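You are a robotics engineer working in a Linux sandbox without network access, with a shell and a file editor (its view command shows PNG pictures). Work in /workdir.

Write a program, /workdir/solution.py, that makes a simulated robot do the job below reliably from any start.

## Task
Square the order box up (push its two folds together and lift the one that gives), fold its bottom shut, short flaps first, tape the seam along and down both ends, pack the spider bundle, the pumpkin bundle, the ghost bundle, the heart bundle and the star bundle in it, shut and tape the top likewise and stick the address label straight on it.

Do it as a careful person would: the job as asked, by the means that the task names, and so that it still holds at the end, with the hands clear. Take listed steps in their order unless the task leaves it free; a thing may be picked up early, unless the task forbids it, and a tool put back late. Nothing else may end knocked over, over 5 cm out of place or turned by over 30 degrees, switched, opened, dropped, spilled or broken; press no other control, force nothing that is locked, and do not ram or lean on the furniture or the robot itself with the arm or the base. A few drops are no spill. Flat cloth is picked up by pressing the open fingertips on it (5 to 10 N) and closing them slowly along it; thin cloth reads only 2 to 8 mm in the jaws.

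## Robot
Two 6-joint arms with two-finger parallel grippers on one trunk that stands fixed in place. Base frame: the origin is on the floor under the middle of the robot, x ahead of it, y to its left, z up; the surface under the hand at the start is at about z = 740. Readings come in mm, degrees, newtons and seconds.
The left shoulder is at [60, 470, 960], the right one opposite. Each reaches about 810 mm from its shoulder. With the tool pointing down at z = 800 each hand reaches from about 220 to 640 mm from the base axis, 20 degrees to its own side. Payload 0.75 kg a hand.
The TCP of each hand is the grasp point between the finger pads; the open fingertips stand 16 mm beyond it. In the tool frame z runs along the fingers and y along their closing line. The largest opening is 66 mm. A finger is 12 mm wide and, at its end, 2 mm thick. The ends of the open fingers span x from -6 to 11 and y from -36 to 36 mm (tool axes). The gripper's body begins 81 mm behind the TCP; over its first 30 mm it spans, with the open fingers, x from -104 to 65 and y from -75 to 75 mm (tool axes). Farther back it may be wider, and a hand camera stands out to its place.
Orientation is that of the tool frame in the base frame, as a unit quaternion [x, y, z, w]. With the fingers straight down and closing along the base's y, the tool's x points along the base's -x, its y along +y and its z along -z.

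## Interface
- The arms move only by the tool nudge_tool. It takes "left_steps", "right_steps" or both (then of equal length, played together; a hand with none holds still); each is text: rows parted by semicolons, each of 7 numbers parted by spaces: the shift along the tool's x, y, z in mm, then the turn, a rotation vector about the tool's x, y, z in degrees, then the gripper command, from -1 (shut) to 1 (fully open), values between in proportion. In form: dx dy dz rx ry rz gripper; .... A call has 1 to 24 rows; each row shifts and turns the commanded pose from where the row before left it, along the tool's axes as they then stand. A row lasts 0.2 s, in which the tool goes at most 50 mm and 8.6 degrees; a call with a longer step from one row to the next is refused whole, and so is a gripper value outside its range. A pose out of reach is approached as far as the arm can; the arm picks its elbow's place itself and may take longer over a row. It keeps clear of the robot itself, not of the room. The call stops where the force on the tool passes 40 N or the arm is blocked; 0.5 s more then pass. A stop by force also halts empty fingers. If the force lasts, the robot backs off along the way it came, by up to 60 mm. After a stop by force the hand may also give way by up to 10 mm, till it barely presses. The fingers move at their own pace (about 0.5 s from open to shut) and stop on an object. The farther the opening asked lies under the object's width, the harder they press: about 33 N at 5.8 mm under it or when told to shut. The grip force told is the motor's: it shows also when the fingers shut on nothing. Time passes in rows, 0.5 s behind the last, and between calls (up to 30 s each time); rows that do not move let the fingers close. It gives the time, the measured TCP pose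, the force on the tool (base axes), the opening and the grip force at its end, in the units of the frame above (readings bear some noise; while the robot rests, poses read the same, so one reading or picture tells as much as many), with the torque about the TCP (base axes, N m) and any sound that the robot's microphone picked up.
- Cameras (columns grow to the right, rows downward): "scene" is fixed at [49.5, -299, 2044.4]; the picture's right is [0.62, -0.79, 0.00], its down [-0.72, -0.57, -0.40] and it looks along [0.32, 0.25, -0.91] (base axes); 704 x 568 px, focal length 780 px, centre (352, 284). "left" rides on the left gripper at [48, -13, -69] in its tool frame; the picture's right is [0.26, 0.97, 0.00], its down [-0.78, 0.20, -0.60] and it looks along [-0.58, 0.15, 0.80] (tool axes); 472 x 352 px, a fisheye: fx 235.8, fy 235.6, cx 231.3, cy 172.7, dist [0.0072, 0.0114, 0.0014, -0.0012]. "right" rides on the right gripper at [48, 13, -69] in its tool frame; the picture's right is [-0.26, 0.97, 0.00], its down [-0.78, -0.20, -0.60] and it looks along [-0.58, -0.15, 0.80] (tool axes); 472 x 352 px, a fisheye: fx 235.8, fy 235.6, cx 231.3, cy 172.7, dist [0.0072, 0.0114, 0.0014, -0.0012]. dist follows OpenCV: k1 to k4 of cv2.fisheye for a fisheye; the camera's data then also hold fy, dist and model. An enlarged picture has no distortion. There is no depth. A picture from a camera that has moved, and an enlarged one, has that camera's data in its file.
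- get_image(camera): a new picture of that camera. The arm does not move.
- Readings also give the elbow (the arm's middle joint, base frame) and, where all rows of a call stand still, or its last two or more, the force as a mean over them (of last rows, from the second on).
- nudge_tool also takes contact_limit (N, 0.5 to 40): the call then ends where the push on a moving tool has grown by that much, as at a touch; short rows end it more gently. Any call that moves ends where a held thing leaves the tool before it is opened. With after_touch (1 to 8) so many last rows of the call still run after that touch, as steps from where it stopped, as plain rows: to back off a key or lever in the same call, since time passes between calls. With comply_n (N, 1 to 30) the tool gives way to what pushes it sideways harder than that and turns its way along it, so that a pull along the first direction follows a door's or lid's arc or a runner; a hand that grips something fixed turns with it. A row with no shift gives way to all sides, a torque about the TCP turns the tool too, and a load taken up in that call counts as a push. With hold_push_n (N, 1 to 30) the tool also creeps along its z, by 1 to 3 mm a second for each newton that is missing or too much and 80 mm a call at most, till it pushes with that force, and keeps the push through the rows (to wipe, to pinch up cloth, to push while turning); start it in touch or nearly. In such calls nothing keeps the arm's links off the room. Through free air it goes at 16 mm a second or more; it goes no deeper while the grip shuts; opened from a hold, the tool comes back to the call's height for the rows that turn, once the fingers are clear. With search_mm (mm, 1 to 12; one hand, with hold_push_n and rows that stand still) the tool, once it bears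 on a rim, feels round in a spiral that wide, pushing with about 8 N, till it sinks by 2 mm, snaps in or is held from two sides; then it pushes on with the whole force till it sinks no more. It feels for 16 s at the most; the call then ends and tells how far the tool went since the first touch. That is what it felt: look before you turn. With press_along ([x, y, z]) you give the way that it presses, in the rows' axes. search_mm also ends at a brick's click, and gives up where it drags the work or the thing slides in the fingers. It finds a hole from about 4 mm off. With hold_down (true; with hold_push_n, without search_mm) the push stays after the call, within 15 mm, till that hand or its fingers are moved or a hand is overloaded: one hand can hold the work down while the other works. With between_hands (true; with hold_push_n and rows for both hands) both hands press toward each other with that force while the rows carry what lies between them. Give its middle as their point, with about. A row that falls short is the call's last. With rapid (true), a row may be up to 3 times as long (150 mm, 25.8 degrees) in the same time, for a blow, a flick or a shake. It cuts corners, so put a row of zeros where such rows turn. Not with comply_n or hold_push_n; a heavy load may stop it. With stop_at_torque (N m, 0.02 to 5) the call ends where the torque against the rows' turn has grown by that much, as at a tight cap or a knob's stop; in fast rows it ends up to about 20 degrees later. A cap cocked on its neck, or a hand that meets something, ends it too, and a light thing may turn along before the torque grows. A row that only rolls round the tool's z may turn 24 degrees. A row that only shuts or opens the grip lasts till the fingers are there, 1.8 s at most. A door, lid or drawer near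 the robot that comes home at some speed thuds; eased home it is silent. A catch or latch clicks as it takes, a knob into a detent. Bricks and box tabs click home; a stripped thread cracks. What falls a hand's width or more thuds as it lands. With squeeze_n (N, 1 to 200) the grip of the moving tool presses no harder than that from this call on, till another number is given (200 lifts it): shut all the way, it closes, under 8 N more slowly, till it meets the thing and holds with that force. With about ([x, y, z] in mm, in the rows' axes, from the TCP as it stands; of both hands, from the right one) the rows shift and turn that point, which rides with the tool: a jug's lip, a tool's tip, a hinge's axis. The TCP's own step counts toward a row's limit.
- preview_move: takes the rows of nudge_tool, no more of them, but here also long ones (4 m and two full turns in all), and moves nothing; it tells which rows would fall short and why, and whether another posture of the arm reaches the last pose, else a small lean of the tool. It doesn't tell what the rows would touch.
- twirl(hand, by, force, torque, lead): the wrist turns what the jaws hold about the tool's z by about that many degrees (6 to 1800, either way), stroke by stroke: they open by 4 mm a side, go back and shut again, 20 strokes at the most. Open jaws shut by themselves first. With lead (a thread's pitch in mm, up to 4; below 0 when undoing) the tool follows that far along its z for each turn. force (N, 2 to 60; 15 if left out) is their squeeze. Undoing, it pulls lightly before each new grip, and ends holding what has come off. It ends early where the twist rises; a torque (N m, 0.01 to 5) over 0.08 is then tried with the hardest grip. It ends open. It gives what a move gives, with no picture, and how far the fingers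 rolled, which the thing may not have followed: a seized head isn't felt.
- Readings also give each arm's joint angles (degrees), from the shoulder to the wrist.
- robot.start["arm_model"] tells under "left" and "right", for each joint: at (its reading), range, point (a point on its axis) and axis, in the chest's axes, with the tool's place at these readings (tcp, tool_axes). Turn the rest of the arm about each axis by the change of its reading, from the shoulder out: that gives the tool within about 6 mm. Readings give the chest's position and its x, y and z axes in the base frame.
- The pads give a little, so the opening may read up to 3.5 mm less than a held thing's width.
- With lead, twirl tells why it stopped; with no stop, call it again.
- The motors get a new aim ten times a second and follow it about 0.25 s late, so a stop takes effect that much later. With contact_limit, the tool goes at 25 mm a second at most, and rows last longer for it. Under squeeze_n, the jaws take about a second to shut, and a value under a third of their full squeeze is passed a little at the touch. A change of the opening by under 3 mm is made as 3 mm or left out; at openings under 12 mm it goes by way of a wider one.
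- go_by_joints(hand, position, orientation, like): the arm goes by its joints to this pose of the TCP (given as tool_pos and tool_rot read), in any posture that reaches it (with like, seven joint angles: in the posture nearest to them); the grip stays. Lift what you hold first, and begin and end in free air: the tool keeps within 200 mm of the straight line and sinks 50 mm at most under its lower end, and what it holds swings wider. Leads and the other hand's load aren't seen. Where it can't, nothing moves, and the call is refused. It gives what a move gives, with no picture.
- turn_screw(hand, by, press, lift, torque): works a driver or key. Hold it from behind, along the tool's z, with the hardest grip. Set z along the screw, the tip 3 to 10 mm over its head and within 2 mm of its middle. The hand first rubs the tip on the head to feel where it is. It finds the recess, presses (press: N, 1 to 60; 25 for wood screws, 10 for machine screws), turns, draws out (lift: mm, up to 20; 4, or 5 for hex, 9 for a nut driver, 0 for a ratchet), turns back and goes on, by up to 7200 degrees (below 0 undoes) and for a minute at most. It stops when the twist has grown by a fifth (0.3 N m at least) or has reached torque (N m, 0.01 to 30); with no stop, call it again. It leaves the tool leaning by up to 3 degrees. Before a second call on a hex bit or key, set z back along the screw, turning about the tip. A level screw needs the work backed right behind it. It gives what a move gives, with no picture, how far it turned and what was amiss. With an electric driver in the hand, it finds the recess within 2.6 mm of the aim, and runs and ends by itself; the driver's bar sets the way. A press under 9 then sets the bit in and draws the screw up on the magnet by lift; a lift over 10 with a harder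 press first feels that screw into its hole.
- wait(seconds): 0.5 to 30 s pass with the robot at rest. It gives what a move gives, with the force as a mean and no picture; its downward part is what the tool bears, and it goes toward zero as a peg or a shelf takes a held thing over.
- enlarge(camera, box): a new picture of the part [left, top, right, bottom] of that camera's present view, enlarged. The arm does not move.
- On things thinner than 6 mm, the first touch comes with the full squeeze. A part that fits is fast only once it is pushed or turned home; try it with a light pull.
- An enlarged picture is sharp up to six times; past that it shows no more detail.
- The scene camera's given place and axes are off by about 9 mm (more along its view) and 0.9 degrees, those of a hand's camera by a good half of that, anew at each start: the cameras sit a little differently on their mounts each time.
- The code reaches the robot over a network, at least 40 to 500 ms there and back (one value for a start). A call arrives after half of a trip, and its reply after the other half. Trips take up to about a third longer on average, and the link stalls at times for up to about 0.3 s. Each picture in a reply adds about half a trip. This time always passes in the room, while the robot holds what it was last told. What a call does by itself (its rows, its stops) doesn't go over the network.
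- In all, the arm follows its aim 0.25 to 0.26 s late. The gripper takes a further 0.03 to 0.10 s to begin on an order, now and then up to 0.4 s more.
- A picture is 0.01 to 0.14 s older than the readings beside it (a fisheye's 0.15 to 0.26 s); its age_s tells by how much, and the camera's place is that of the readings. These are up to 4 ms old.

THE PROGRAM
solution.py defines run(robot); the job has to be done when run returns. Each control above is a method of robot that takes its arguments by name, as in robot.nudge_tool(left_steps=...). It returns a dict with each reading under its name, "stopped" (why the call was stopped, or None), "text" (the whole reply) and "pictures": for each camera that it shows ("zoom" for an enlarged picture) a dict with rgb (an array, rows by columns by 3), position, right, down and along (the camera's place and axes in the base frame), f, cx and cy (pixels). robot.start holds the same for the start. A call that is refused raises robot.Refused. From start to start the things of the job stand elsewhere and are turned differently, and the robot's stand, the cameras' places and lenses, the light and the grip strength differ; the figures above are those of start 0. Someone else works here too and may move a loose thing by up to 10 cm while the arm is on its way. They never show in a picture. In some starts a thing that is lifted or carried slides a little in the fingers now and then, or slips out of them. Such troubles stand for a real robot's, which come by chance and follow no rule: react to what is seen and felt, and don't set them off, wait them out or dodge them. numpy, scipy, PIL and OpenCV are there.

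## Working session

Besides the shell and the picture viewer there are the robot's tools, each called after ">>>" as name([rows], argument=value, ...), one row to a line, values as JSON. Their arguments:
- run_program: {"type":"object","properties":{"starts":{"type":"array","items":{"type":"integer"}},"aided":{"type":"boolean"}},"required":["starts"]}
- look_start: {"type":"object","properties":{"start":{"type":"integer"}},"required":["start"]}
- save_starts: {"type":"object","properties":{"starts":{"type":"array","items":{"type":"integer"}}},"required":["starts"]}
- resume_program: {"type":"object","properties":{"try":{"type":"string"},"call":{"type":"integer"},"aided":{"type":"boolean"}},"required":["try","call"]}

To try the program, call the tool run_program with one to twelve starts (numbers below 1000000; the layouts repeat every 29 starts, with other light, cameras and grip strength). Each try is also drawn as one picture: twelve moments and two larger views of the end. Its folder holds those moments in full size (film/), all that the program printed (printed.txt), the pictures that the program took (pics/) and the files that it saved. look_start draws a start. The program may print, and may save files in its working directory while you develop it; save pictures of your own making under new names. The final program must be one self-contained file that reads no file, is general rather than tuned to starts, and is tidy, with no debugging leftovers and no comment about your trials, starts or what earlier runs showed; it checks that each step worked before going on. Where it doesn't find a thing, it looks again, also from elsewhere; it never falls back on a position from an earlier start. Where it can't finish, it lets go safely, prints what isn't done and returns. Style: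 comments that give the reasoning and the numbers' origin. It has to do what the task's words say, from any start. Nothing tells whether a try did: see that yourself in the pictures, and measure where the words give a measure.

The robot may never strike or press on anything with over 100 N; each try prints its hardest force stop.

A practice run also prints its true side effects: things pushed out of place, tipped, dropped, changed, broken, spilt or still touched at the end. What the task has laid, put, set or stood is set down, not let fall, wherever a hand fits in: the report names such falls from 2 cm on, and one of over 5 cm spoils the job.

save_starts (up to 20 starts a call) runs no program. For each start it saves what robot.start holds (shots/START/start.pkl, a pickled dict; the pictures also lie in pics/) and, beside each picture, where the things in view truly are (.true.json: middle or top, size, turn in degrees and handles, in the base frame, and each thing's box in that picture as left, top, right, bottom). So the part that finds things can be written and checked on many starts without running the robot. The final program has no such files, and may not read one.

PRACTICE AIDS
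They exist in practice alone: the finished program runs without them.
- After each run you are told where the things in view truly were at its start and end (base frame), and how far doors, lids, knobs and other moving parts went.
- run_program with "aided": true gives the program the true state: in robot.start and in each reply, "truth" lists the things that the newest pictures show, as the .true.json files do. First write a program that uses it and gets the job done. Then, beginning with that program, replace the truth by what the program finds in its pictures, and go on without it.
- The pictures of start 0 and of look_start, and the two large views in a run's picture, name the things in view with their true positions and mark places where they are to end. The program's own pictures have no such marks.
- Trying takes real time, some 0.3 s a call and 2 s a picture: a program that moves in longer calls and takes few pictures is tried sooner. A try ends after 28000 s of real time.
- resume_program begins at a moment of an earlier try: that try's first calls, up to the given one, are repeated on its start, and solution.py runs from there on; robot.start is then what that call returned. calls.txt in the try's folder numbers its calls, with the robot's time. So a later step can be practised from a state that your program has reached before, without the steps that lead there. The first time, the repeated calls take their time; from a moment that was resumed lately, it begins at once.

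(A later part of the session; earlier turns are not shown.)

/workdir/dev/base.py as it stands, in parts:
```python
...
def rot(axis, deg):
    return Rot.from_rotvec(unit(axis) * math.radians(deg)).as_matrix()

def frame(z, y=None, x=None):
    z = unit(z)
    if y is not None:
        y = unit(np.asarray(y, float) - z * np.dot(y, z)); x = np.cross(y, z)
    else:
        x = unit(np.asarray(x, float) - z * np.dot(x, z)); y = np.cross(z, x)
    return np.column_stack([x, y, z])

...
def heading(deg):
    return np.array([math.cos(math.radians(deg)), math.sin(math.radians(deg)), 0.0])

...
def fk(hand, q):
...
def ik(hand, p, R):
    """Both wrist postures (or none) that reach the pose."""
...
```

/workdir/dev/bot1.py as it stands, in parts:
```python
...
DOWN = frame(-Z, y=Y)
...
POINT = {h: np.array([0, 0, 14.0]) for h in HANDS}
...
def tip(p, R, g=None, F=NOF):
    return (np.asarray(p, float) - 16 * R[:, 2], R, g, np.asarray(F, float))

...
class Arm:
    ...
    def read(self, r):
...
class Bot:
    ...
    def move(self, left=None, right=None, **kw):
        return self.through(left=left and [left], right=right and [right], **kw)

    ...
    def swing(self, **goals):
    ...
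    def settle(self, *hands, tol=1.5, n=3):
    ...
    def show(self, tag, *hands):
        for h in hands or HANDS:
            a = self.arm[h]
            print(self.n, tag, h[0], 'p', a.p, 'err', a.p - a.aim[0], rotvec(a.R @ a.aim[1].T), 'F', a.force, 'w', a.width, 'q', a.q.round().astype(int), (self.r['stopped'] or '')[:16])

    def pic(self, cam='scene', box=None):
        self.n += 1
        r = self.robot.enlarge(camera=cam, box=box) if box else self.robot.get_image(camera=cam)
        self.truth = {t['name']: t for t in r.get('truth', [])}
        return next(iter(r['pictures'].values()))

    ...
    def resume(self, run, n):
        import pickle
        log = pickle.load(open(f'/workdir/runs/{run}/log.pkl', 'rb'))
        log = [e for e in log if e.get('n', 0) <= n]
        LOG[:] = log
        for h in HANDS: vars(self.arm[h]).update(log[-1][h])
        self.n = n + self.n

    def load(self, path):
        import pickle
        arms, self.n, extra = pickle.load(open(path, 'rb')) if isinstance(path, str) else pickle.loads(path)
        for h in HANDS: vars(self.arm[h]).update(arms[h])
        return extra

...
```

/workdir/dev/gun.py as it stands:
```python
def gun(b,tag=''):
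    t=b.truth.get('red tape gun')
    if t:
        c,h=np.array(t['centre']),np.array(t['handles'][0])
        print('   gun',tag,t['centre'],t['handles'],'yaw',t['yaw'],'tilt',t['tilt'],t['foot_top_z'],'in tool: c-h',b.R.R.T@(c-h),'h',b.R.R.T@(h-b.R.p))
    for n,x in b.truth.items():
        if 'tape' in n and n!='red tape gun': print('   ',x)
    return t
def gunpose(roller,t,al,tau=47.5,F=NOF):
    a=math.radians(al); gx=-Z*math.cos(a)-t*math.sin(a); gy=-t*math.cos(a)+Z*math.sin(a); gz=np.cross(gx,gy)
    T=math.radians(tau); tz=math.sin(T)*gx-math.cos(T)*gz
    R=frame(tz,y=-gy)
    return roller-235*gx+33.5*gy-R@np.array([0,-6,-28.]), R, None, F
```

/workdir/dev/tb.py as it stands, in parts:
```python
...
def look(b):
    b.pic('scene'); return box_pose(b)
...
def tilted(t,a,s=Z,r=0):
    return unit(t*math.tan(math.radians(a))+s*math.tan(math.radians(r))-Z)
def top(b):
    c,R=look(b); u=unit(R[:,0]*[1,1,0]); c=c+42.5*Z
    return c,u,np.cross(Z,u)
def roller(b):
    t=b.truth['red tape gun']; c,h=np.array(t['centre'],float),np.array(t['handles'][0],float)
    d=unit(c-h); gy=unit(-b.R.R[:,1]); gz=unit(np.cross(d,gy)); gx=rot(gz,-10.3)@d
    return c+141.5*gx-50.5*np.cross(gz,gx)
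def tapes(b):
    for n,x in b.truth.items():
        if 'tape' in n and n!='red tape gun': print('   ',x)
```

```bash
cd /workdir; cat dev/base.py dev/bot1.py dev/gun.py dev/tb.py
```

```text
import math
import numpy as np
import cv2
from scipy.spatial.transform import Rotation as Rot, Slerp

np.set_printoptions(precision=1, suppress=True, linewidth=200)
X, Y, Z = np.eye(3)
HANDS = ('left', 'right')

def unit(v):
    v = np.asarray(v, float)
    return v / np.linalg.norm(v)

def rot(axis, deg):
    return Rot.from_rotvec(unit(axis) * math.radians(deg)).as_matrix()

def frame(z, y=None, x=None):
    z = unit(z)
    if y is not None:
        y = unit(np.asarray(y, float) - z * np.dot(y, z)); x = np.cross(y, z)
    else:
        x = unit(np.asarray(x, float) - z * np.dot(x, z)); y = np.cross(z, x)
    return np.column_stack([x, y, z])

def rotvec(R):
    return np.degrees(Rot.from_matrix(R).as_rotvec())

def heading(deg):
    return np.array([math.cos(math.radians(deg)), math.sin(math.radians(deg)), 0.0])

SHOULDER = {'left': np.array([60.0, 470.0, 960.0]), 'right': np.array([60.0, -470.0, 960.0])}
UPPER, FORE, TOOL = 305.9, 300.0, 199.7
LIM = np.array([[-175, 175], [-104, 70], [2, 178], [-175, 175], [-105, 126], [-175, 175]], float)

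def fk(hand, q):
    s = -1 if hand == 'left' else 1
    A = rot(Z, s * q[0])
    B = A @ rot(Y, q[1])
    elbow = SHOULDER[hand] + B @ np.array([60.0, 0, 300.0])
    C = B @ rot(Y, q[2] - 90)
    wrist = elbow + C @ np.array([FORE, 0, 0])
    D = C @ rot(X, s * q[3]) @ rot(Y, q[4]) @ rot(X, s * q[5])
    R = D @ np.array([[0, 0, 1.0], [0, 1, 0], [-1, 0, 0]])
    return wrist + TOOL * R[:, 2], R, elbow, wrist

def ik(hand, p, R):
    """Both wrist postures (or none) that reach the pose."""
    s = -1 if hand == 'left' else 1
    w = np.asarray(p, float) - TOOL * R[:, 2] - SHOULDER[hand]
    q0 = math.degrees(math.atan2(w[1], w[0]))
    r, d = math.hypot(w[0], w[1]), np.linalg.norm(w)
    if d > UPPER + FORE - 0.1 or d < 60:
        return []
    a = math.degrees(math.atan2(r, w[2]))
    b = math.degrees(math.acos((UPPER ** 2 + d * d - FORE ** 2) / (2 * UPPER * d)))
    c = math.degrees(math.acos((UPPER ** 2 + FORE ** 2 - d * d) / (2 * UPPER * FORE)))
    q1 = a - b - 11.31
    q2 = 180 - c + 11.31
    C = rot(Z, q0) @ rot(Y, q1 + q2 - 90)
    M = C.T @ R @ np.array([[0, 0, 1.0], [0, 1, 0], [-1, 0, 0]]).T
    q4 = math.degrees(math.acos(np.clip(M[0, 0], -1, 1)))
    q3 = math.degrees(math.atan2(M[1, 0], -M[2, 0]))
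    q5 = math.degrees(math.atan2(M[0, 1], M[0, 2]))
    wrap = lambda t: (t + 180) % 360 - 180
    return [np.array([s * q0, q1, q2, s * q3, q4, s * q5]),
            np.array([s * q0, q1, q2, wrap(s * q3 + 180), -q4, wrap(s * q5 + 180)])]
import re
BAND = np.array([0.13, 0.92, 0.5, 0.2, 0.2, 0.35])
SAG = np.array([0.0, 0.85, 0.3, 0.0, 0.1, 0.0])
DOWN = frame(-Z, y=Y)
STIFF = np.array([150.0, 265.0, 170.0, 70.0, 40.0, 12.0])   # N m / rad
NOF = np.zeros(3)

def jac(h, q):
    p, R, _, _ = fk(h, q)
    J = np.zeros((6, 6))
    for i in range(6):
        p2, R2, _, _ = fk(h, q + 0.01 * np.eye(6)[i])
        J[:3, i] = (p2 - p) / math.radians(0.01) / 1000
        J[3:, i] = rotvec(R2 @ R.T) / 0.01
    return J

POINT = {h: np.array([0, 0, 14.0]) for h in HANDS}
def give(h, q, F, R):
    if not np.any(F): return np.zeros(6)
    return np.degrees(jac(h, q).T @ np.r_[F, np.cross(R @ POINT[h] / 1000, F)] / STIFF)


def margin(q):
    return float(np.min(np.minimum(q - LIM[:, 0], LIM[:, 1] - q)))

def between(a, b, t):
    v = Rot.from_matrix(a[1].T @ b[1]).as_rotvec()
    return a[0] + (np.asarray(b[0], float) - a[0]) * t, a[1] @ Rot.from_rotvec(v * t).as_matrix()

def tip(p, R, g=None, F=NOF):
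    return (np.asarray(p, float) - 16 * R[:, 2], R, g, np.asarray(F, float))

LOG = []

class Unreachable(Exception):
    pass

class Arm:
    def __init__(self, name, reply):
        self.name = name
        self.read(reply)
        self.grip = float(np.clip(self.width / 33 - 1, -1, 1))
        self.aim = (self.p, self.R)
        self.aim_q = self.q.copy()
        self.lead = np.zeros(6)
        self.sag = SAG.copy()
        self.push = NOF
        self.cmd = fk(name, self.q - self.sag)[:2]

    def read(self, r):
        n = self.name
        self.p = np.array(r[n + '_tool_pos'], float)
        self.R = Rot.from_quat(r[n + '_tool_rot']).as_matrix()
        self.force = np.array(r[n + '_wrist_force'], float)
        self.torque = np.array(r[n + '_wrist_torque'], float)
        self.width = r[n + '_width']
        self.q = np.delete(np.array(r[n + '_joint angles'], float), 2)
        sols = ik(n, self.p, self.R)
        if sols and abs(self.q[4]) > 8:
            self.q = min(sols, key=lambda s: np.abs(s - self.q).sum())

    def solve(self, p, R, near):
        sols = ik(self.name, p, R)
        if not sols:
            raise Unreachable(f'{self.name} hand cannot reach {np.round(p)}')
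        q = min(sols, key=lambda s: np.abs(s - near).sum())
        if margin(q) < 1.5:
            raise Unreachable(f'{self.name} joint limit at {np.round(p)} {q.round()}')
        return q

class Bot:
    def __init__(self, robot):
        self.robot = robot
        r = robot.start if 'left_tool_pos' in robot.start else robot.wait(seconds=0.5)
        self.arm = {h: Arm(h, r) for h in HANDS}
        self.L, self.R = self.arm['left'], self.arm['right']
        self.r = r
        self.n = 0 if r is robot.start else 1

    def take(self, r):
        self.r = r
        self.n += 1
        for a in self.arm.values():
            a.read(r)
        LOG.append({h: dict(vars(a)) for h, a in self.arm.items()} | {'stopped': r['stopped'], 'n': self.n})
        for line in r['text'].split('\n'):
            if not re.match(r'(time|left_|right_|chest|left joints|right joints|stopped|stops so)', line): print('   !!', line[:230])
        return r

    def move(self, left=None, right=None, **kw):
        return self.through(left=left and [left], right=right and [right], **kw)

    def through(self, left=None, right=None, step=30, turn=6.5, hold=0, free=True, **kw):
        goals = {h: g for h, g in (('left', left), ('right', right)) if g is not None}
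        paths = {h: [] for h in goals}
        at = {h: (*self.arm[h].aim, self.arm[h].grip, self.arm[h].push) for h in goals}
        for i in range(len(next(iter(goals.values())))):
            n = 1
            for h, gs in goals.items():
                n = max(n, math.ceil(np.linalg.norm((gs[i][3] if len(gs[i]) > 3 else NOF) - at[h][3]) / 5))
                n = max(n, math.ceil(np.linalg.norm(gs[i][0] - at[h][0]) / step), math.ceil(np.linalg.norm(rotvec(at[h][1].T @ gs[i][1])) / turn))
            for h, gs in goals.items():
                g = gs[i][2] if len(gs[i]) > 2 and gs[i][2] is not None else at[h][2]
                F = gs[i][3] if len(gs[i]) > 3 else NOF
                paths[h] += [(*between(at[h], gs[i], k / n), g, at[h][3] + (F - at[h][3]) * k / n) for k in range(1, n + 1)]
                at[h] = paths[h][-1]
        for h in goals:
            paths[h] += [at[h]] * hold
        r = self.play(paths, **kw)
        if free and not r['stopped']:
            for h in goals:
                a = self.arm[h]
                if abs(a.q[4]) > 8:
                    a.sag = a.sag + 0.8 * np.clip(a.q - a.aim_q, -3, 3)
        return r

    def play(self, paths, **kw):
        plan = {}
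        for h, path in paths.items():
            a = self.arm[h]
            q, lead, plan[h] = a.aim_q, a.lead, []
            for p, R, g, F in path:
                q1 = a.solve(p, R, q)
                lead = np.clip(lead + 8 * (q1 - q), -BAND, BAND)
                q = q1
                plan[h].append(dict(aim=(p, R), q=q, lead=lead, cmd=fk(h, q + lead - a.sag + give(h, q, F, R))[:2], grip=g, push=F))
        rows = {h: [] for h in plan}
        at = {h: self.arm[h].cmd for h in plan}
        for k in range(len(next(iter(plan.values())))):
            n = max(max(math.ceil(np.linalg.norm(plan[h][k]['cmd'][0] - at[h][0]) / 49), math.ceil(np.linalg.norm(rotvec(at[h][1].T @ plan[h][k]['cmd'][1])) / 8.4), 1) for h in plan)
            for h in plan:
                rows[h] += [dict(plan[h][k], cmd=between(at[h], plan[h][k]['cmd'], j / n)) for j in range(1, n + 1)]
                at[h] = plan[h][k]['cmd']
        total = len(next(iter(rows.values())))
        for i in range(0, total, 24):
            args, begin = {}, {h: self.arm[h].cmd for h in rows}
            for h in rows:
                a, text = self.arm[h], []
                for row in rows[h][i:i + 24]:
                    (p0, R0), (p, R) = a.cmd, row['cmd']
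                    text.append(' '.join('%.3f' % v for v in (*(R0.T @ (p - p0)), *rotvec(R0.T @ R), row['grip'])))
                    a.cmd, a.aim, a.aim_q, a.lead, a.grip = row['cmd'], row['aim'], row['q'], row['lead'], row['grip']
                    a.push = row['push']
                args[h + '_steps'] = '; '.join(text)
            r = self.take(self.robot.nudge_tool(**args, **kw))
            if r['stopped']:
                k = int(re.search(r'row (\d+)', r['stopped']).group(1)) - 1
                for h in rows:
                    a = self.arm[h]
                    a.cmd, a.push = (a.p, a.R), NOF
                    if "row's line" in r['stopped']:
                        s, e = begin[h] if k == 0 else rows[h][i + k - 1]['cmd'], rows[h][i + k]['cmd']
                        d = e[0] - s[0]
                        t = np.dot(a.p - s[0], d) / max(np.dot(d, d), 1e-6)
                        a.cmd = (s[0] + t * d, between(s, e, np.clip(t, 0, 1))[1])
                    else:
                        print('   STOP', r['stopped'])
                    a.aim, a.aim_q, a.lead = (a.p, a.R), a.q.copy(), np.clip(a.sag, -BAND, BAND)
                break
        return r

    def swing(self, **goals):
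        paths = {}
        for h, g in goals.items():
            a = self.arm[h]
            sols = [q for q in ik(h, g[0], g[1]) if margin(q) > 3]
            if not sols: raise Unreachable(f'{h} {g[0]}')
            q1 = sols[0]
            if q1[4] * a.aim_q[4] < 0: print('   FLIP', h, a.aim_q, q1)
            paths[h] = [(*fk(h, a.aim_q + (q1 - a.aim_q) * t)[:2], *g[2:]) for t in np.linspace(0, 1, 13)[1:]]
        return self.through(turn=8, step=40, **paths)

    def settle(self, *hands, tol=1.5, n=3):
        for _ in range(n):
            todo = [h for h in hands if np.linalg.norm(self.arm[h].p - self.arm[h].aim[0]) > tol]
            if not todo: break
            goals = {}
            for h in todo:
                a = self.arm[h]
                goals[h] = a.aim
                lead = np.clip(a.lead + 8 * (a.aim_q - a.q), -BAND, BAND)
                a.lead = lead
            self.move(**goals)

    # ---- development aids
    def show(self, tag, *hands):
        for h in hands or HANDS:
            a = self.arm[h]
            print(self.n, tag, h[0], 'p', a.p, 'err', a.p - a.aim[0], rotvec(a.R @ a.aim[1].T), 'F', a.force, 'w', a.width, 'q', a.q.round().astype(int), (self.r['stopped'] or '')[:16])

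    def pic(self, cam='scene', box=None):
        self.n += 1
        r = self.robot.enlarge(camera=cam, box=box) if box else self.robot.get_image(camera=cam)
        self.truth = {t['name']: t for t in r.get('truth', [])}
        return next(iter(r['pictures'].values()))

    def parts(self, tag=''):
        s = []
        for n, t in self.truth.items():
            if n.startswith('order box ') and 'now' in t: s.append('%s=%.1f' % (''.join(w[0] for w in n.split()[2:3 if 'wall' in n else 4]), t['now']))
            elif n in ('order box', 'red tape gun') or 'tape' in n: s.append('%s %s yaw %s tilt %s' % (n, t['centre'], t['yaw'], t['tilt']))
        print('   ', self.n, tag, '; '.join(sorted(s)))

    def save(self, tag, **extra):
        import pickle
        pickle.dump(({h: vars(a) for h, a in self.arm.items()}, self.n, extra), open(f'state_{tag}.pkl', 'wb'))
        print('STATE', tag, 'call', self.n)

    def resume(self, run, n):
        import pickle
        log = pickle.load(open(f'/workdir/runs/{run}/log.pkl', 'rb'))
        log = [e for e in log if e.get('n', 0) <= n]
        LOG[:] = log
        for h in HANDS: vars(self.arm[h]).update(log[-1][h])
        self.n = n + self.n

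    def load(self, path):
        import pickle
        arms, self.n, extra = pickle.load(open(path, 'rb')) if isinstance(path, str) else pickle.loads(path)
        for h in HANDS: vars(self.arm[h]).update(arms[h])
        return extra

def box_truth(robot):
    t={x['name']:x for x in robot.start['truth']}['order box inside']
    u=heading(t['yaw']); v=np.cross(Z,u); c=np.array(t['top'])+40*v; c[2]=740
    return c,u,v

def run(robot):
    import pickle
    try:
        main(robot)
    finally:
        pickle.dump(LOG, open('log.pkl', 'wb'))

def box_now(b):
    t=b.truth['order box inside']
    u=heading(t['yaw']); v=np.cross(Z,u); c=np.array(t['top'])+40*v; c[2]=740
    if 'order box' in b.truth: c[:2]=b.truth['order box']['centre'][:2]
    return c,u,v
def gun(b,tag=''):
    t=b.truth.get('red tape gun')
    if t:
        c,h=np.array(t['centre']),np.array(t['handles'][0])
        print('   gun',tag,t['centre'],t['handles'],'yaw',t['yaw'],'tilt',t['tilt'],t['foot_top_z'],'in tool: c-h',b.R.R.T@(c-h),'h',b.R.R.T@(h-b.R.p))
    for n,x in b.truth.items():
        if 'tape' in n and n!='red tape gun': print('   ',x)
    return t
def gunpose(roller,t,al,tau=47.5,F=NOF):
    a=math.radians(al); gx=-Z*math.cos(a)-t*math.sin(a); gy=-t*math.cos(a)+Z*math.sin(a); gz=np.cross(gx,gy)
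    T=math.radians(tau); tz=math.sin(T)*gx-math.cos(T)*gz
    R=frame(tz,y=-gy)
    return roller-235*gx+33.5*gy-R@np.array([0,-6,-28.]), R, None, F
def box_pose(b):
    A,B=[],[]
    wall={'front':[0,0,-76.75],'back':[0,0,76.75],'left':[-111.75,0,0],'right':[111.75,0,0]}
    for n,t in b.truth.items():
        s=n.split()
        if n=='order box': A.append(wall['front']); B.append(t['centre'])
        elif n.startswith('order box') and s[-1]=='wall': A.append(wall[s[2]]); B.append(t['centre'])
        elif n.startswith('order box') and s[-1]=='flap':
            A.append(np.array(wall[s[2]])+[0,45 if s[3]=='top' else -45,0]); B.append(t['pivot'])
    A,B=np.array(A,float),np.array(B,float)
    R=Rot.align_vectors(B-B.mean(0),A-A.mean(0))[0].as_matrix()
    c=B.mean(0)-R@A.mean(0)
    print('    box c',c,'yaw %.1f'%math.degrees(math.atan2(R[1,0],R[0,0])),'w',(R[:,1]*100),'res %.1f'%np.abs(c+A@R.T-B).max(), ' '.join('%s=%.0f'%(''.join(w[0] for w in n.split()[2:3 if 'wall' in n else 4]),t['now']) for n,t in sorted(b.truth.items()) if n.startswith('order box') and 'now' in t))
    return c,R
def look(b):
    b.pic('scene'); return box_pose(b)
def pinch(c,u,phi,F=0,gap=0,beta=42,grip=0.7):
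    out={}
    for h,s in (('left',-1),('right',1)):
        down=rot(u,phi)@-Z
        z=-s*u*math.cos(math.radians(beta))+down*math.sin(math.radians(beta))
        R=frame(z,x=down)
        out[h]=tip(c+s*u*(113.5+4+gap),R,grip,F=-s*u*F)
    return out
def both(poses):
    return {h:[p[h] for p in poses] for h in HANDS}
def tilted(t,a,s=Z,r=0):
    return unit(t*math.tan(math.radians(a))+s*math.tan(math.radians(r))-Z)
def top(b):
    c,R=look(b); u=unit(R[:,0]*[1,1,0]); c=c+42.5*Z
    return c,u,np.cross(Z,u)
def roller(b):
    t=b.truth['red tape gun']; c,h=np.array(t['centre'],float),np.array(t['handles'][0],float)
    d=unit(c-h); gy=unit(-b.R.R[:,1]); gz=unit(np.cross(d,gy)); gx=rot(gz,-10.3)@d
    return c+141.5*gx-50.5*np.cross(gz,gx)
def tapes(b):
    for n,x in b.truth.items():
        if 'tape' in n and n!='red tape gun': print('   ',x)
```

```bash
cd /workdir; cat dev/t8.py; echo ------; cat dev/t9.py; echo ------; cat dev/g1.py; echo -----; tail -40 runs/032_start2/printed.txt | cut -c1-260
```

```text
def tilted(t,a,s=Z,r=0):
    return unit(t*math.tan(math.radians(a))+s*math.tan(math.radians(r))-Z)
def top(b):
    c,R=look(b); u=unit(R[:,0]*[1,1,0]); c=c+42.5*Z
    return c,u,np.cross(Z,u)
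def main(robot):
    b=Bot(robot); b.resume('028_start2',123)
    c,u,e=top(b)
    RH=frame(-Z,x=-e)
    hold=lambda dz,g,dn=3: tip(c+dn*e+dz*Z,RH,g)
    def steep(s,a,tau,F=0,lift=0,uu=-92,over=22,yaw=28):
        A=math.radians(a); T=math.radians(tau); t=rot(Z,yaw)@(-s*e)
        edge=c+uu*u+s*e*(76.75-75*math.sin(A))+(3.5+75*math.cos(A)+lift)*Z
        z=t*math.sin(T)-Z*math.cos(T); R=frame(z,x=np.cross(Z,t)); low=-t*math.cos(T)-Z*math.sin(T)
        return tip(edge+over*z-(2+over*0.44)*low,R,-1,F=-F*Z)
    b.move(left=(b.L.p-60*u+30*Z,b.L.aim[1]),right=(b.R.p+50*Z,b.R.aim[1]))
    b.swing(left=steep(1,0,80,lift=60)); b.swing(right=hold(70,0)); b.settle(*HANDS)
    b.move(right=hold(-3,0),step=10); b.pic('right')
    b.move(right=hold(-3,1),hold=3,free=False); look(b)
    b.move(right=hold(-17,1),step=5,free=False); b.show('hold','right'); look(b); b.pic('right')
    b.move(left=steep(1,0,80,lift=10)); b.show('pre','left'); b.pic('left')
    b.move(left=steep(1,3,80,F=10),free=False,step=5); b.show('load','left'); look(b)
    b.through(left=[steep(1,a,80,F=10) for a in (10,20,30)],free=False,step=5); b.show('30','left'); look(b)
    b.through(left=[steep(1,a,75,F=6) for a in (35,42)],free=False,step=5); b.show('42','left'); look(b)
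    b.move(right=hold(-10,0),hold=2,free=False); b.move(right=hold(100,0,-10),step=15); look(b)
    kw=dict(uu=30,yaw=25)
    b.move(right=tip(c-150*e+130*Z,RH,-1)); b.swing(right=steep(-1,0,80,lift=30,**kw))
    b.move(right=steep(-1,0,80,lift=10,**kw)); b.pic('right')
    b.move(right=steep(-1,3,80,F=10,**kw),free=False,step=5); look(b)
    b.through(right=[steep(-1,a,80,F=10,**kw) for a in (10,20,30)],free=False,step=5); b.show('30','right'); look(b)
    path=((50,70,20),(65,62,16),(80,52,10),(90,45,0))
    b.through(left=[steep(1,a,t,F=5,over=o,yaw=28-(a-42)*0.7) for a,t,o in path],right=[steep(-1,a,t,F=5,over=o,**kw) for a,t,o in path],free=False,step=6); b.show('90'); look(b)
    b.move(left=steep(1,70,60,lift=50,over=0,yaw=15),right=(b.R.aim[0]+70*Z,b.R.aim[1]),step=10,free=False); look(b)
------
def main(robot):
    b=Bot(robot); b.resume('032_start2',158)
    c,u,e=top(b)
    RL=frame(tilted(u,42),x=-Z)
    b.swing(left=tip(c-20*u+100*Z,RL,1),right=([330,-470,1000],DOWN,1)); b.settle('left')
    b.move(left=tip(c-20*u+8*Z,RL),step=8,free=False); b.move(left=tip(c-20*u+8*Z,RL,F=-20*Z),free=False); b.show('hold','left'); c,u,e=top(b)
    b.pic('right'); t=gun(b)
    gx=heading(t['yaw']); h=np.array(t['handles'][0],float)+32*gx; R=frame(-Z,x=gx)
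    b.pic('right',[140,0,330,170])
    b.swing(right=(h+100*Z,R,0.6)); b.settle('right')
    b.move(right=(h-8*Z,R),step=15); b.settle('right')
    b.move(right=(h-8*Z,R,-1),hold=4,free=False)
    b.move(right=(h+100*Z,R),step=8,hold=3,free=False); b.move(right=(h+260*Z,R),step=20)
    POINT['right']=np.array([159,27,145.])
    P=lambda uu,z: c+uu*u+(5.3+z)*Z
    b.swing(right=gunpose(P(160,30),-u,8)); b.settle('right'); b.show('ready','right'); look(b); gun(b)
    off=P(160,30)-roller(b); print('off',off)
    b.move(right=gunpose(P(145,-55)+off,-u,8),step=15); b.settle('right'); look(b); print(roller(b)-P(145,-55)); b.pic('left')
    print('STATE',b.n,repr(off))
    def at(uu,z,F):
        b.move(right=gunpose(P(uu,z)+off,-u,8,F=F),step=6,free=False); b.show('%d %d'%(uu,z),'right'); look(b); r=roller(b)-P(0,0); print('    roller',r@u,r@e,r[2]); tapes(b)
    at(125.5,-55,-8*u); at(125.5,-10,-8*u); at(122,8.5,-6*u-6*Z); at(100,12,-10*Z); b.pic('left'); at(50,12,-10*Z); b.pic('left'); b.pic('scene',[300,100,600,400])
------
def main(robot):
    b=Bot(robot)
    b.move(left=([380,300,1030],DOWN),right=([330,-470,1000],DOWN,1))
    b.pic('right'); t=gun(b)
    gx=heading(t['yaw']); gy=np.cross(Z,gx)
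    h=np.array(t['handles'][0],float)+38*gx
    R=frame(-Z,x=gx)
    b.swing(right=(h+100*Z,R,0.6)); b.settle('right'); b.show('above','right'); b.pic('right')
    b.move(right=(h-8*Z-6*gx,R),step=15); b.settle('right'); b.show('down','right'); b.pic('right')
    b.move(right=(h-8*Z-6*gx,R,-1),hold=4,free=False); b.show('shut','right'); print(b.r['right_grasp_force']); b.pic('right'); gun(b)
    b.move(right=(h+100*Z,R),step=8,hold=3,free=False); b.show('lift','right'); b.pic('right'); gun(b)
    b.move(right=(h+220*Z,R),step=20,hold=3); b.show('lift','right'); b.pic('right'); gun(b)
    t=heading(155)
    b.swing(right=gunpose(np.array([480,-190,880]),t,20)); b.settle('right'); b.show('ready','right'); b.pic('right'); gun(b)
    b.pic('scene'); gun(b)
    b.move(left=([420,60,860],frame([0.3,-1,-0.6],x=-Z))); b.pic('left'); gun(b)
-----
    box c [ 377.9 -110.4  860.9] yaw -43.9 w [   0.6   -0.3 -100. ] res 3.6 bb=-4 b=93 fb=-1 lb=80 l=87 rb=77 rt=-0 r=87
    box c [ 380.1 -113.1  860.5] yaw -42.6 w [   0.2    0.  -100. ] res 2.7 bb=-4 bt=1 b=92 fb=-1 lb=79 l=88 rb=77 r=88
134 hold r p [ 380.1 -107.3  910.2] err [0.1 1.  7.8] [ 0.6 -0.6 -0.3] F [-0.5  0.7  9.3] w 54.4 q [49 28 79  0 72  3] 
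    box c [ 380.9 -112.1  860.5] yaw -42.5 w [   0.2    0.  -100. ] res 2.7 bb=-4 bt=2 b=92 fb=-1 lb=85 l=88 rb=84 r=88
137 pre l p [ 361.6    0.8 1006. ] err [-1.1 -0.2  3.6] [-0.3 -0.7 -0.1] F [ 0.4 -0.5  1.9] w 0.0 q [ 38  28  93  93  66 149] 
139 load l p [359.8  -2.4 999.6] err [-0.2 -0.6  7.3] [-0.8 -0.6  0.5] F [-0.4  4.1 23.2] w 0.0 q [ 39  29  93  95  65 148] 
    box c [ 380.6 -112.6  860.6] yaw -42.3 w [   0.1   -0.1 -100. ] res 2.7 bb=-0 bt=1 b=92 fb=-1 lb=86 l=88 rb=84 r=88
141 30 l p [339.8 -25.1 994.6] err [ 3.1  0.9 12.3] [-0.9 -1.4  1.1] F [ 1.1 -0.2 20.7] w 0.0 q [ 43  29  94  98  61 145] 
    box c [ 380.6 -113.1  860.5] yaw -42.4 w [   0.1   -0.  -100. ] res 2.7 bb=23 bt=1 b=91 fb=-1 lb=87 l=89 rb=86 r=89
143 42 l p [327.7 -37.8 984.6] err [ 0.  -1.9 12.2] [-1.1 -1.2  0.4] F [ 1.2 -5.5 14.9] w 0.0 q [ 45  29  93  93  57 149] 
    box c [ 380.2 -112.4  861. ] yaw -42.7 w [   0.4   -0.4 -100. ] res 2.6 bb=37 bt=2 b=92 fb=-1 lb=88 l=88 rb=88 r=88
    box c [ 386.6 -102.1  863.3] yaw -43.3 w [  -1.5   -2.6 -100. ] res 3.6 bb=54 b=92 fb=-1 lb=86 lt=0 l=88 rb=88 r=88
    box c [387.3 -97.8 860.7] yaw -44.3 w [  -0.6    0.1 -100. ] res 3.3 bb=57 b=92 fb=0 lb=86 lt=0 l=88 rb=89 r=88
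154 30 r p [ 373.6 -154.   977.3] err [-1.3 -2.  -5. ] [-1.6 -0.  -0.4] F [-4.7 -0.9 14. ] w 0.0 q [ 28   6 135 123  53 -58] 
    box c [387.7 -97.6 860.5] yaw -44.6 w [  -1.1    0.1 -100. ] res 3.4 bb=58 b=92 fb=26 ft=-1 lb=87 lt=0 l=88 rb=88
156 90 l p [313.8 -44.8 922. ] err [-6.6 -5.9  2.4] [-0.8  0.7 -0.1] F [-7.1  0.5  5.9] w 0.0 q [ 49  48  53  47  83 172] 
156 90 r p [ 394.1 -137.1  925.5] err [-1.   4.8  5.9] [ 1.2  0.8 -0.3] F [4.1 5.3 9.5] w 0.0 q [ 34  10 117  64  29   2] 
    box c [ 372.2 -112.6  860.4] yaw -45.2 w [  -0.     0.9 -100. ] res 3.1 bb=90 bt=-2 b=92 fb=81 ft=11 lb=90 lt=0 l=88 rb=90
    box c [ 371.  -111.4  860.8] yaw -50.2 w [  -0.7    0.6 -100. ] res 3.8 bb=47 b=91 fb=42 ft=2 lb=87 lt=0 l=89 rb=88
```

```bash
cd /workdir; ls runs/032_start2 runs/032_start2/film; python3 -c "
import json
d=json.load(open('shots/2/pics/000_scene.true.json'))
for t in d['things']: print(t)
"; head -20 runs/014_start2/printed.txt | cut -c1-250
```

```text
runs/032_start2:
calls.txt
film
film.png
log.pkl
pics
printed.txt
solution.py

runs/032_start2/film:
00_188s.png
01_189s.png
02_200s.png
03_208s.png
04_212s.png
05_215s.png
06_217s.png
07_221s.png
08_232s.png
09_239s.png
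10_242s.png
11_242s.png
{'name': 'order box', 'centre': [449.0, -92.0, 742.0], 'size': [220.0, 91.0, 4.0], 'yaw': -102.0, 'tilt': 0, 'foot_top_z': [740.0, 743.0]}
{'name': 'spider bundle', 'centre': [346.0, 327.0, 769.0], 'size': [80.0, 55.0, 30.0], 'yaw': 8.0, 'tilt': 0, 'foot_top_z': [753.0, 784.0], 'box': [97, 333, 150, 401]}
{'name': 'order box inside', 'top': [410.0, -84.0, 818.0], 'size': [208.0, 138.0], 'yaw': -102.0}
{'name': 'pumpkin bundle', 'centre': [311.0, 230.0, 769.0], 'size': [55.0, 62.0, 30.0], 'yaw': 8.0, 'tilt': 0, 'foot_top_z': [753.0, 784.0], 'box': [174, 359, 228, 408]}
{'name': 'ghost bundle', 'centre': [404.0, 242.0, 769.0], 'size': [55.0, 65.0, 30.0], 'yaw': 8.0, 'tilt': 0, 'foot_top_z': [753.0, 784.0], 'box': [159, 289, 216, 339]}
{'name': 'heart bundle', 'centre': [323.0, 136.0, 769.0], 'size': [61.0, 55.0, 30.0], 'yaw': 8.0, 'tilt': 0, 'foot_top_z': [753.0, 784.0], 'box': [247, 344, 293, 395]}
{'name': 'star bundle', 'centre': [417.0, 148.0, 769.0], 'size': [58.0, 55.0, 30.0], 'yaw': 8.0, 'tilt': 0, 'foot_top_z': [753.0, 784.0], 'box': [235, 278, 280, 325]}
{'name': 'address label', 'centre': [649.0, -312.0, 815.0], 'size': [62.0, 100.0, 0.0], 'yaw': -86.0, 'tilt': 0, 'foot_top_z': [814.0, 816.0], 'box': [537, 58, 600, 128]}
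{'name': 'order picking board', 'centre': [358.0, 233.0, 747.0], 'size': [190.0, 280.0, 14.0], 'yaw': 8.0, 'tilt': 0, 'foot_top_z': [740.0, 753.0], 'box': [84, 263, 317, 451]}
{'name': 'order box front bottom flap', 'centre': [367.0, -75.0, 742.0], 'handles': [[345.0, -34.0, 742.0]], 'moves': 'turns', 'axis': [0.2, 0.98, 0.0], 'pivot': [404.0, -83.0, 742.0], 'now': 0.0, 'shut_open': [90.0, 0.0], 'box': [345, 339, 499, 355]}
{'name': 'order box left bottom flap', 'centre': [377.0, -42.0, 748.0], 'handles': [[343.0, -59.0, 749.0]], 'moves': 'turns', 'axis': [-0.2, -0.98, 0.03], 'pivot': [415.0, -49.0, 748.0], 'now': 0.0, 'shut_open': [90.0, 0.0], 'box': [345, 285, 442, 346]}
{'name': 'order box back bottom flap', 'centre': [336.0, -222.0, 751.0], 'handles': [[300.0, -251.0, 751.0]], 'moves': 'turns', 'axis': [-0.2, -0.98, 0.0], 'pivot': [374.0, -230.0, 751.0], 'now': 0.0, 'shut_open': [90.0, 0.0], 'box': [457, 296, 619, 363]}
{'name': 'order box left wall', 'centre': [456.0, -58.0, 748.0], 'moves': 'turns', 'axis': [-0.98, 0.2, 0.0], 'pivot': [441.0, -131.0, 749.0], 'now': 2.0, 'shut_open': [90.0, 0.0], 'box': [347, 228, 460, 289]}
{'name': 'dust cap', 'centre': [535.0, 360.0, 760.0], 'size': [14.0, 14.0, 13.0], 'yaw': -90.0, 'tilt': 0, 'foot_top_z': [753.0, 766.0]}
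{'name': 'order box back wall', 'centre': [418.0, -239.0, 751.0], 'moves': 'turns', 'axis': [-0.98, 0.2, 0.0], 'pivot': [396.0, -347.0, 749.0], 'now': 178.0, 'shut_open': [90.0, 0.0], 'box': [457, 232, 493, 298]}
{'name': 'spacer ring', 'centre': [535.0, 430.0, 764.0], 'size': [20.0, 20.0, 5.0], 'yaw': -90.0, 'tilt': 0, 'foot_top_z': [761.0, 766.0]}
   gun  [438.0, -473.0, 769.0] [[349.0, -506.0, 769.0]] yaw 10.0 tilt 0 [740.0, 798.0] in tool: c [-110.4   -6.1  230.6] h [-21.4 -39.1 230.6]
5 above r p [ 386.7 -499.6  870.2] err [ 0.3 -0.2  1.2] [-0.1 -0.1  0.1] F [-1.  -0.1 -3.1] w 53.0 q [ -5   6 122   0  52 165] 
7 down r p [ 380.5 -501.2  760.9] err [-0.  -0.8 -0.1] [ 0.  -0.1  0.3] F [1.3 0.2 1.6] w 53.0 q [ -6  22 127   0  31 164] 
9 shut r p [ 380.2 -501.3  759.8] err [-0.3 -0.9 -1.2] [ 0.  -0.1  0.2] F [ 2.2 -0.7  6. ] w 21.6 q [ -6  22 127   0  31 164] 
25.0
   gun  [438.0, -473.0, 769.0] [[349.0, -507.0, 769.0]] yaw 10.0 tilt 0 [740.0, 798.0] in tool: c [ 61.9 -17.6  -9.1] h [-31.7   0.1  -9.3]
11 lift r p [ 386.3 -497.2  866.1] err [-0.1  2.2 -2.9] [ 0.4  0.3 -0.4] F [ 1.6 -0.2 -7.1] w 21.6 q [ -5   6 122   1  52 165] 
   gun  [443.0, -467.0, 841.0] [[368.0, -500.0, 889.0]] yaw 11.0 tilt 31 [736.0, 947.0] in tool: c [ 61.  -20.1  25.1] h [-18.6  -0.5 -22.8]
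13 lift r p [ 386.2 -497.1  987.2] err [-0.2  2.3 -1.8] [ 0.4  0.5 -0.2] F [-0.2  1.3 -7.6] w 21.6 q [ -5  -4 109   0  76 165] 
   gun  [436.0, -467.0, 946.0] [[380.0, -498.0, 1016.0]] yaw 14.0 tilt 49 [808.0, 1084.0] in tool: c [ 54.5 -20.9  41. ] h [ -6.5  -0.4 -28.8]
18 ready r p [ 451.9 -169.7 1070.5] err [ 0.3  0.8 -0.8] [0.1 0.1 0. ] F [-0.8 -0.4 -6.9] w 21.6 q [ 34  -1 103  18  32 -51] 
   gun  [486.0, -198.0, 1012.0] [[441.0, -184.0, 1095.0]] yaw -14.0 tilt 93 [846.0, 1179.0] in tool: c [ 57.2 -20.4  41.2] h [ -4.8  -4.7 -29.6]
   gun  [486.0, -198.0, 1013.0] [[441.0, -184.0, 1095.0]] yaw -14.0 tilt 93 [846.0, 1179.0] in tool: c [ 56.5 -20.7  40.6] h [ -4.8  -4.7 -29.6]
   gun  [487.0, -198.0, 1015.0] [[442.0, -184.0, 1097.0]] yaw -13.0 tilt 93 [848.0, 1182.0] in tool: c [ 57.4 -20.4  40.7] h [ -4.2  -4.6 -29.4]
```

```bash
cd /workdir; cat > dev/t9.py <<'E'
def main(robot):
    b=Bot(robot); b.resume('032_start2',158)
    c,u,e=top(b)
    RL=frame(tilted(u,42),x=-Z)
    b.move(left=(b.L.aim[0]+60*Z,b.L.aim[1]),right=(b.R.aim[0]+80*Z-40*e,b.R.aim[1]))
    gx=heading(10); h=np.array([349,-506,769.])+32*gx; R=frame(-Z,x=gx)
    b.swing(right=([330,-420,1080],DOWN,0.6))
    b.swing(left=tip(c-20*u+110*Z,RL,1),right=(h+150*Z,R,0.6)); b.settle('left')
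    c,u,e=top(b)
    b.move(left=tip(c-20*u+8*Z,RL),step=8,free=False); b.move(left=tip(c-20*u+8*Z,RL,F=-20*Z),free=False); b.show('hold','left'); c,u,e=top(b)
    b.move(right=(h-8*Z,R),step=15); b.settle('right')
    b.move(right=(h-8*Z,R,-1),hold=4,free=False)
    b.move(right=(h+100*Z,R),step=8,hold=3,free=False); b.move(right=(h+330*Z,R),step=20)
    POINT['right']=np.array([159,27,145.])
    P=lambda uu,z: c+uu*u+(5.3+z)*Z
    b.swing(right=gunpose(P(170,40),-u,8)); b.settle('right'); b.show('ready','right'); look(b); gun(b)
    off=P(170,40)-roller(b); print('off',off)
    b.move(right=gunpose(P(145,-55)+off,-u,8),step=15); b.settle('right'); look(b); print(roller(b)-P(145,-55)); b.pic('left')
    print('STATE',b.n,repr(off))
    def at(uu,z,F):
        b.move(right=gunpose(P(uu,z)+off,-u,8,F=F),step=6,free=False); b.show('%d %d'%(uu,z),'right'); look(b); r=roller(b)-P(0,0); print('    roller',r@u,r@e,r[2]); tapes(b)
    at(125.5,-55,-8*u); at(125.5,-10,-8*u); at(122,8.5,-6*u-6*Z); at(100,12,-10*Z); b.pic('left'); at(50,12,-10*Z); b.pic('left'); b.pic('scene',[300,100,600,400])
E
cat dev/base.py dev/bot1.py dev/gun.py dev/tb.py dev/t9.py > solution.py; cat runs/032_start2/calls.txt | tail -5
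```

```text
155 234.8 s get_image
156 239.0 s nudge_tool
157 239.2 s get_image
158 241.8 s nudge_tool
159 242.1 s get_image
```

>>> resume_program(try="032_start2", call=158, aided=true)

```text
start 2: the program crashed; ended at 242 s after 1 calls; force stops 0; side effects: none; picture: runs/034_start2/film.png
truly, at the start (base frame, mm): order box middle [449.0, -92.0, 742.0], turned -102.0 degrees; spider bundle middle [346.0, 327.0, 769.0], turned 8.0 degrees; order box inside top [410.0, -84.0, 818.0], turned -102.0 degrees; pumpkin bundle middle [311.0, 230.0, 769.0], turned 8.0 degrees; ghost bundle middle [404.0, 242.0, 769.0], turned 8.0 degrees; heart bundle middle [323.0, 136.0, 769.0], turned 8.0 degrees; star bundle middle [417.0, 148.0, 769.0], turned 8.0 degrees; address label middle [649.0, -312.0, 815.0], turned -86.0 degrees; order picking board middle [358.0, 233.0, 747.0], turned 8.0 degrees; order box front bottom flap middle [367.0, -75.0, 742.0], turned to 0.0 degrees (shut 90.0, open 0.0); order box left bottom flap middle [377.0, -42.0, 748.0], turned to 0.0 degrees (shut 90.0, open 0.0); order box back bottom flap middle [336.0, -222.0, 751.0], turned to 0.0 degrees (shut 90.0, open 0.0); order box left wall middle [456.0, -58.0, 748.0], turned to 2.0 degrees (shut 90.0, open 0.0); dust cap middle [535.0, 360.0, 760.0], turned -90.0 degrees; order box back wall middle [418.0, -239.0, 751.0], turned to 178.0 degrees (shut 90.0, open 0.0); spacer ring middle [535.0, 430.0, 764.0], turned -90.0 degrees
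truly, at the end (base frame, mm): order box middle [312.0, -160.0, 861.0], turned -50.0 degrees; spider bundle middle [346.0, 327.0, 769.0], turned 8.0 degrees; order box inside top [370.0, -110.0, 901.0], turned -50.0 degrees; pumpkin bundle middle [311.0, 230.0, 769.0], turned 8.0 degrees; ghost bundle middle [404.0, 242.0, 769.0], turned 8.0 degrees; heart bundle middle [323.0, 136.0, 769.0], turned 8.0 degrees; star bundle middle [417.0, 148.0, 769.0], turned 8.0 degrees; address label middle [649.0, -312.0, 815.0], turned -86.0 degrees; order box left bottom flap middle [323.0, -56.0, 905.0], turned to 87.4 degrees (shut 90.0, open 0.0); order box front bottom flap middle [331.0, -143.0, 936.0], turned to 41.7 degrees (shut 90.0, open 0.0); order box back bottom flap middle [410.0, -81.0, 933.0], turned to 47.4 degrees (shut 90.0, open 0.0); order box right bottom flap middle [419.0, -167.0, 905.0], turned to 87.7 degrees (shut 90.0, open 0.0); order box left wall middle [299.0, -26.0, 861.0], turned to 88.8 degrees (shut 90.0, open 0.0); order box back wall middle [431.0, -63.0, 861.0], turned to 91.2 degrees (shut 90.0, open 0.0); order box left top flap middle [299.0, -26.0, 782.0], turned to 0.0 degrees (shut 90.0, open 0.0); order box back top flap middle [430.0, -64.0, 778.0], turned to 1.3 degrees (shut 90.0, open 0.0)
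truly, parts that move: order box front bottom flap turns from 90 (shut) to 0 (open) degrees: 0 at the start, 0 to 41.7 on the way, 41.7 at the end; order box left bottom flap turns from 90 (shut) to 0 (open) degrees: 0 at the start, 0 to 87.4 on the way, 87.4 at the end; order box back bottom flap turns from 90 (shut) to 0 (open) degrees: 0 at the start, 0 to 47.4 on the way, 47.4 at the end; order box left wall turns from 90 (shut) to 0 (open) degrees: 2 at the start, 2 to 88.8 on the way, 88.8 at the end; order box back wall turns from 90 (shut) to 0 (open) degrees: 178 at the start, 91.2 to 178 on the way, 91.2 at the end; order box right bottom flap turns from 90 (shut) to 0 (open) degrees: 87.7 at the start, 87.7 to 87.7 on the way, 87.7 at the end; order box left top flap turns from 90 (shut) to 0 (open) degrees: 0 at the start, 0 to 0 on the way, 0 at the end; order box back top flap turns from 90 (shut) to 0 (open) degrees: 1.3 at the start, 1.3 to 1.3 on the way, 1.3 at the end
    box c [ 371.  -111.5  860.8] yaw -50.2 w [  -0.7    0.6 -100. ] res 3.7 bb=47 b=91 fb=42 lb=87 lt=0 l=89 rb=88
Traceback (most recent call last):
  File "solution.py", line 297, in run
    main(robot)
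    ~~~~^^^^^^^
  File "solution.py", line 361, in main
    b.move(left=(b.L.aim[0]+60*Z,b.L.aim[1]),right=(b.R.aim[0]+80*Z-40*e,b.R.aim[1]))
    ~~~~~~^^^^^^^^^^^^^^^^^^^^^^^^^^^^^^^^^^^^^^^^^^^^^^^^^^^^^^^^^^^^^^^^^^^^^^^^^^^
  File "solution.py", line 157, in move
    return self.through(left=left and [left], right=right and [right], **kw)
           ~~~~~~~~~~~~^^^^^^^^^^^^^^^^^^^^^^^^^^^^^^^^^^^^^^^^^^^^^^^^^^^^^
  File "solution.py", line 175, in through
    r = self.play(paths, **kw)
  File "solution.py", line 189, in play
    q1 = a.solve(p, R, q)
  File "solution.py", line 134, in solve
    raise Unreachable(f'{self.name} joint limit at {np.round(p)} {q.round()}')
<run_path>.Unreachable: left joint limit at [ 322.  -31. 1012.] [ 45.  30.  75.  63.  69. 175.]
```

```bash
cd /workdir; python3 - <<'E'
s=open('dev/t9.py').read()
s=s.replace("b.move(left=(b.L.aim[0]+60*Z,b.L.aim[1]),right=","b.move(left=(b.L.aim[0]+60*Z,b.L.aim[1]@rot(Z,25)),right=")
open('dev/t9.py','w').write(s)
E
cat dev/base.py dev/bot1.py dev/gun.py dev/tb.py dev/t9.py > solution.py; python3 - <<'E'
exec(open('/workdir/dev/base.py').read())
p,R,_,_=fk('left',np.array([45,30,75,63,69,173.]))
for a in (25,-25): print(a,ik('left',p+40*Z,R@rot(Z,a))[0])
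E
```

```text
25 [ 45.   28.3  70.1  60.9  72.1 154.2]
-25 [  45.    28.3   70.1   60.9   72.1 -155.8]
```

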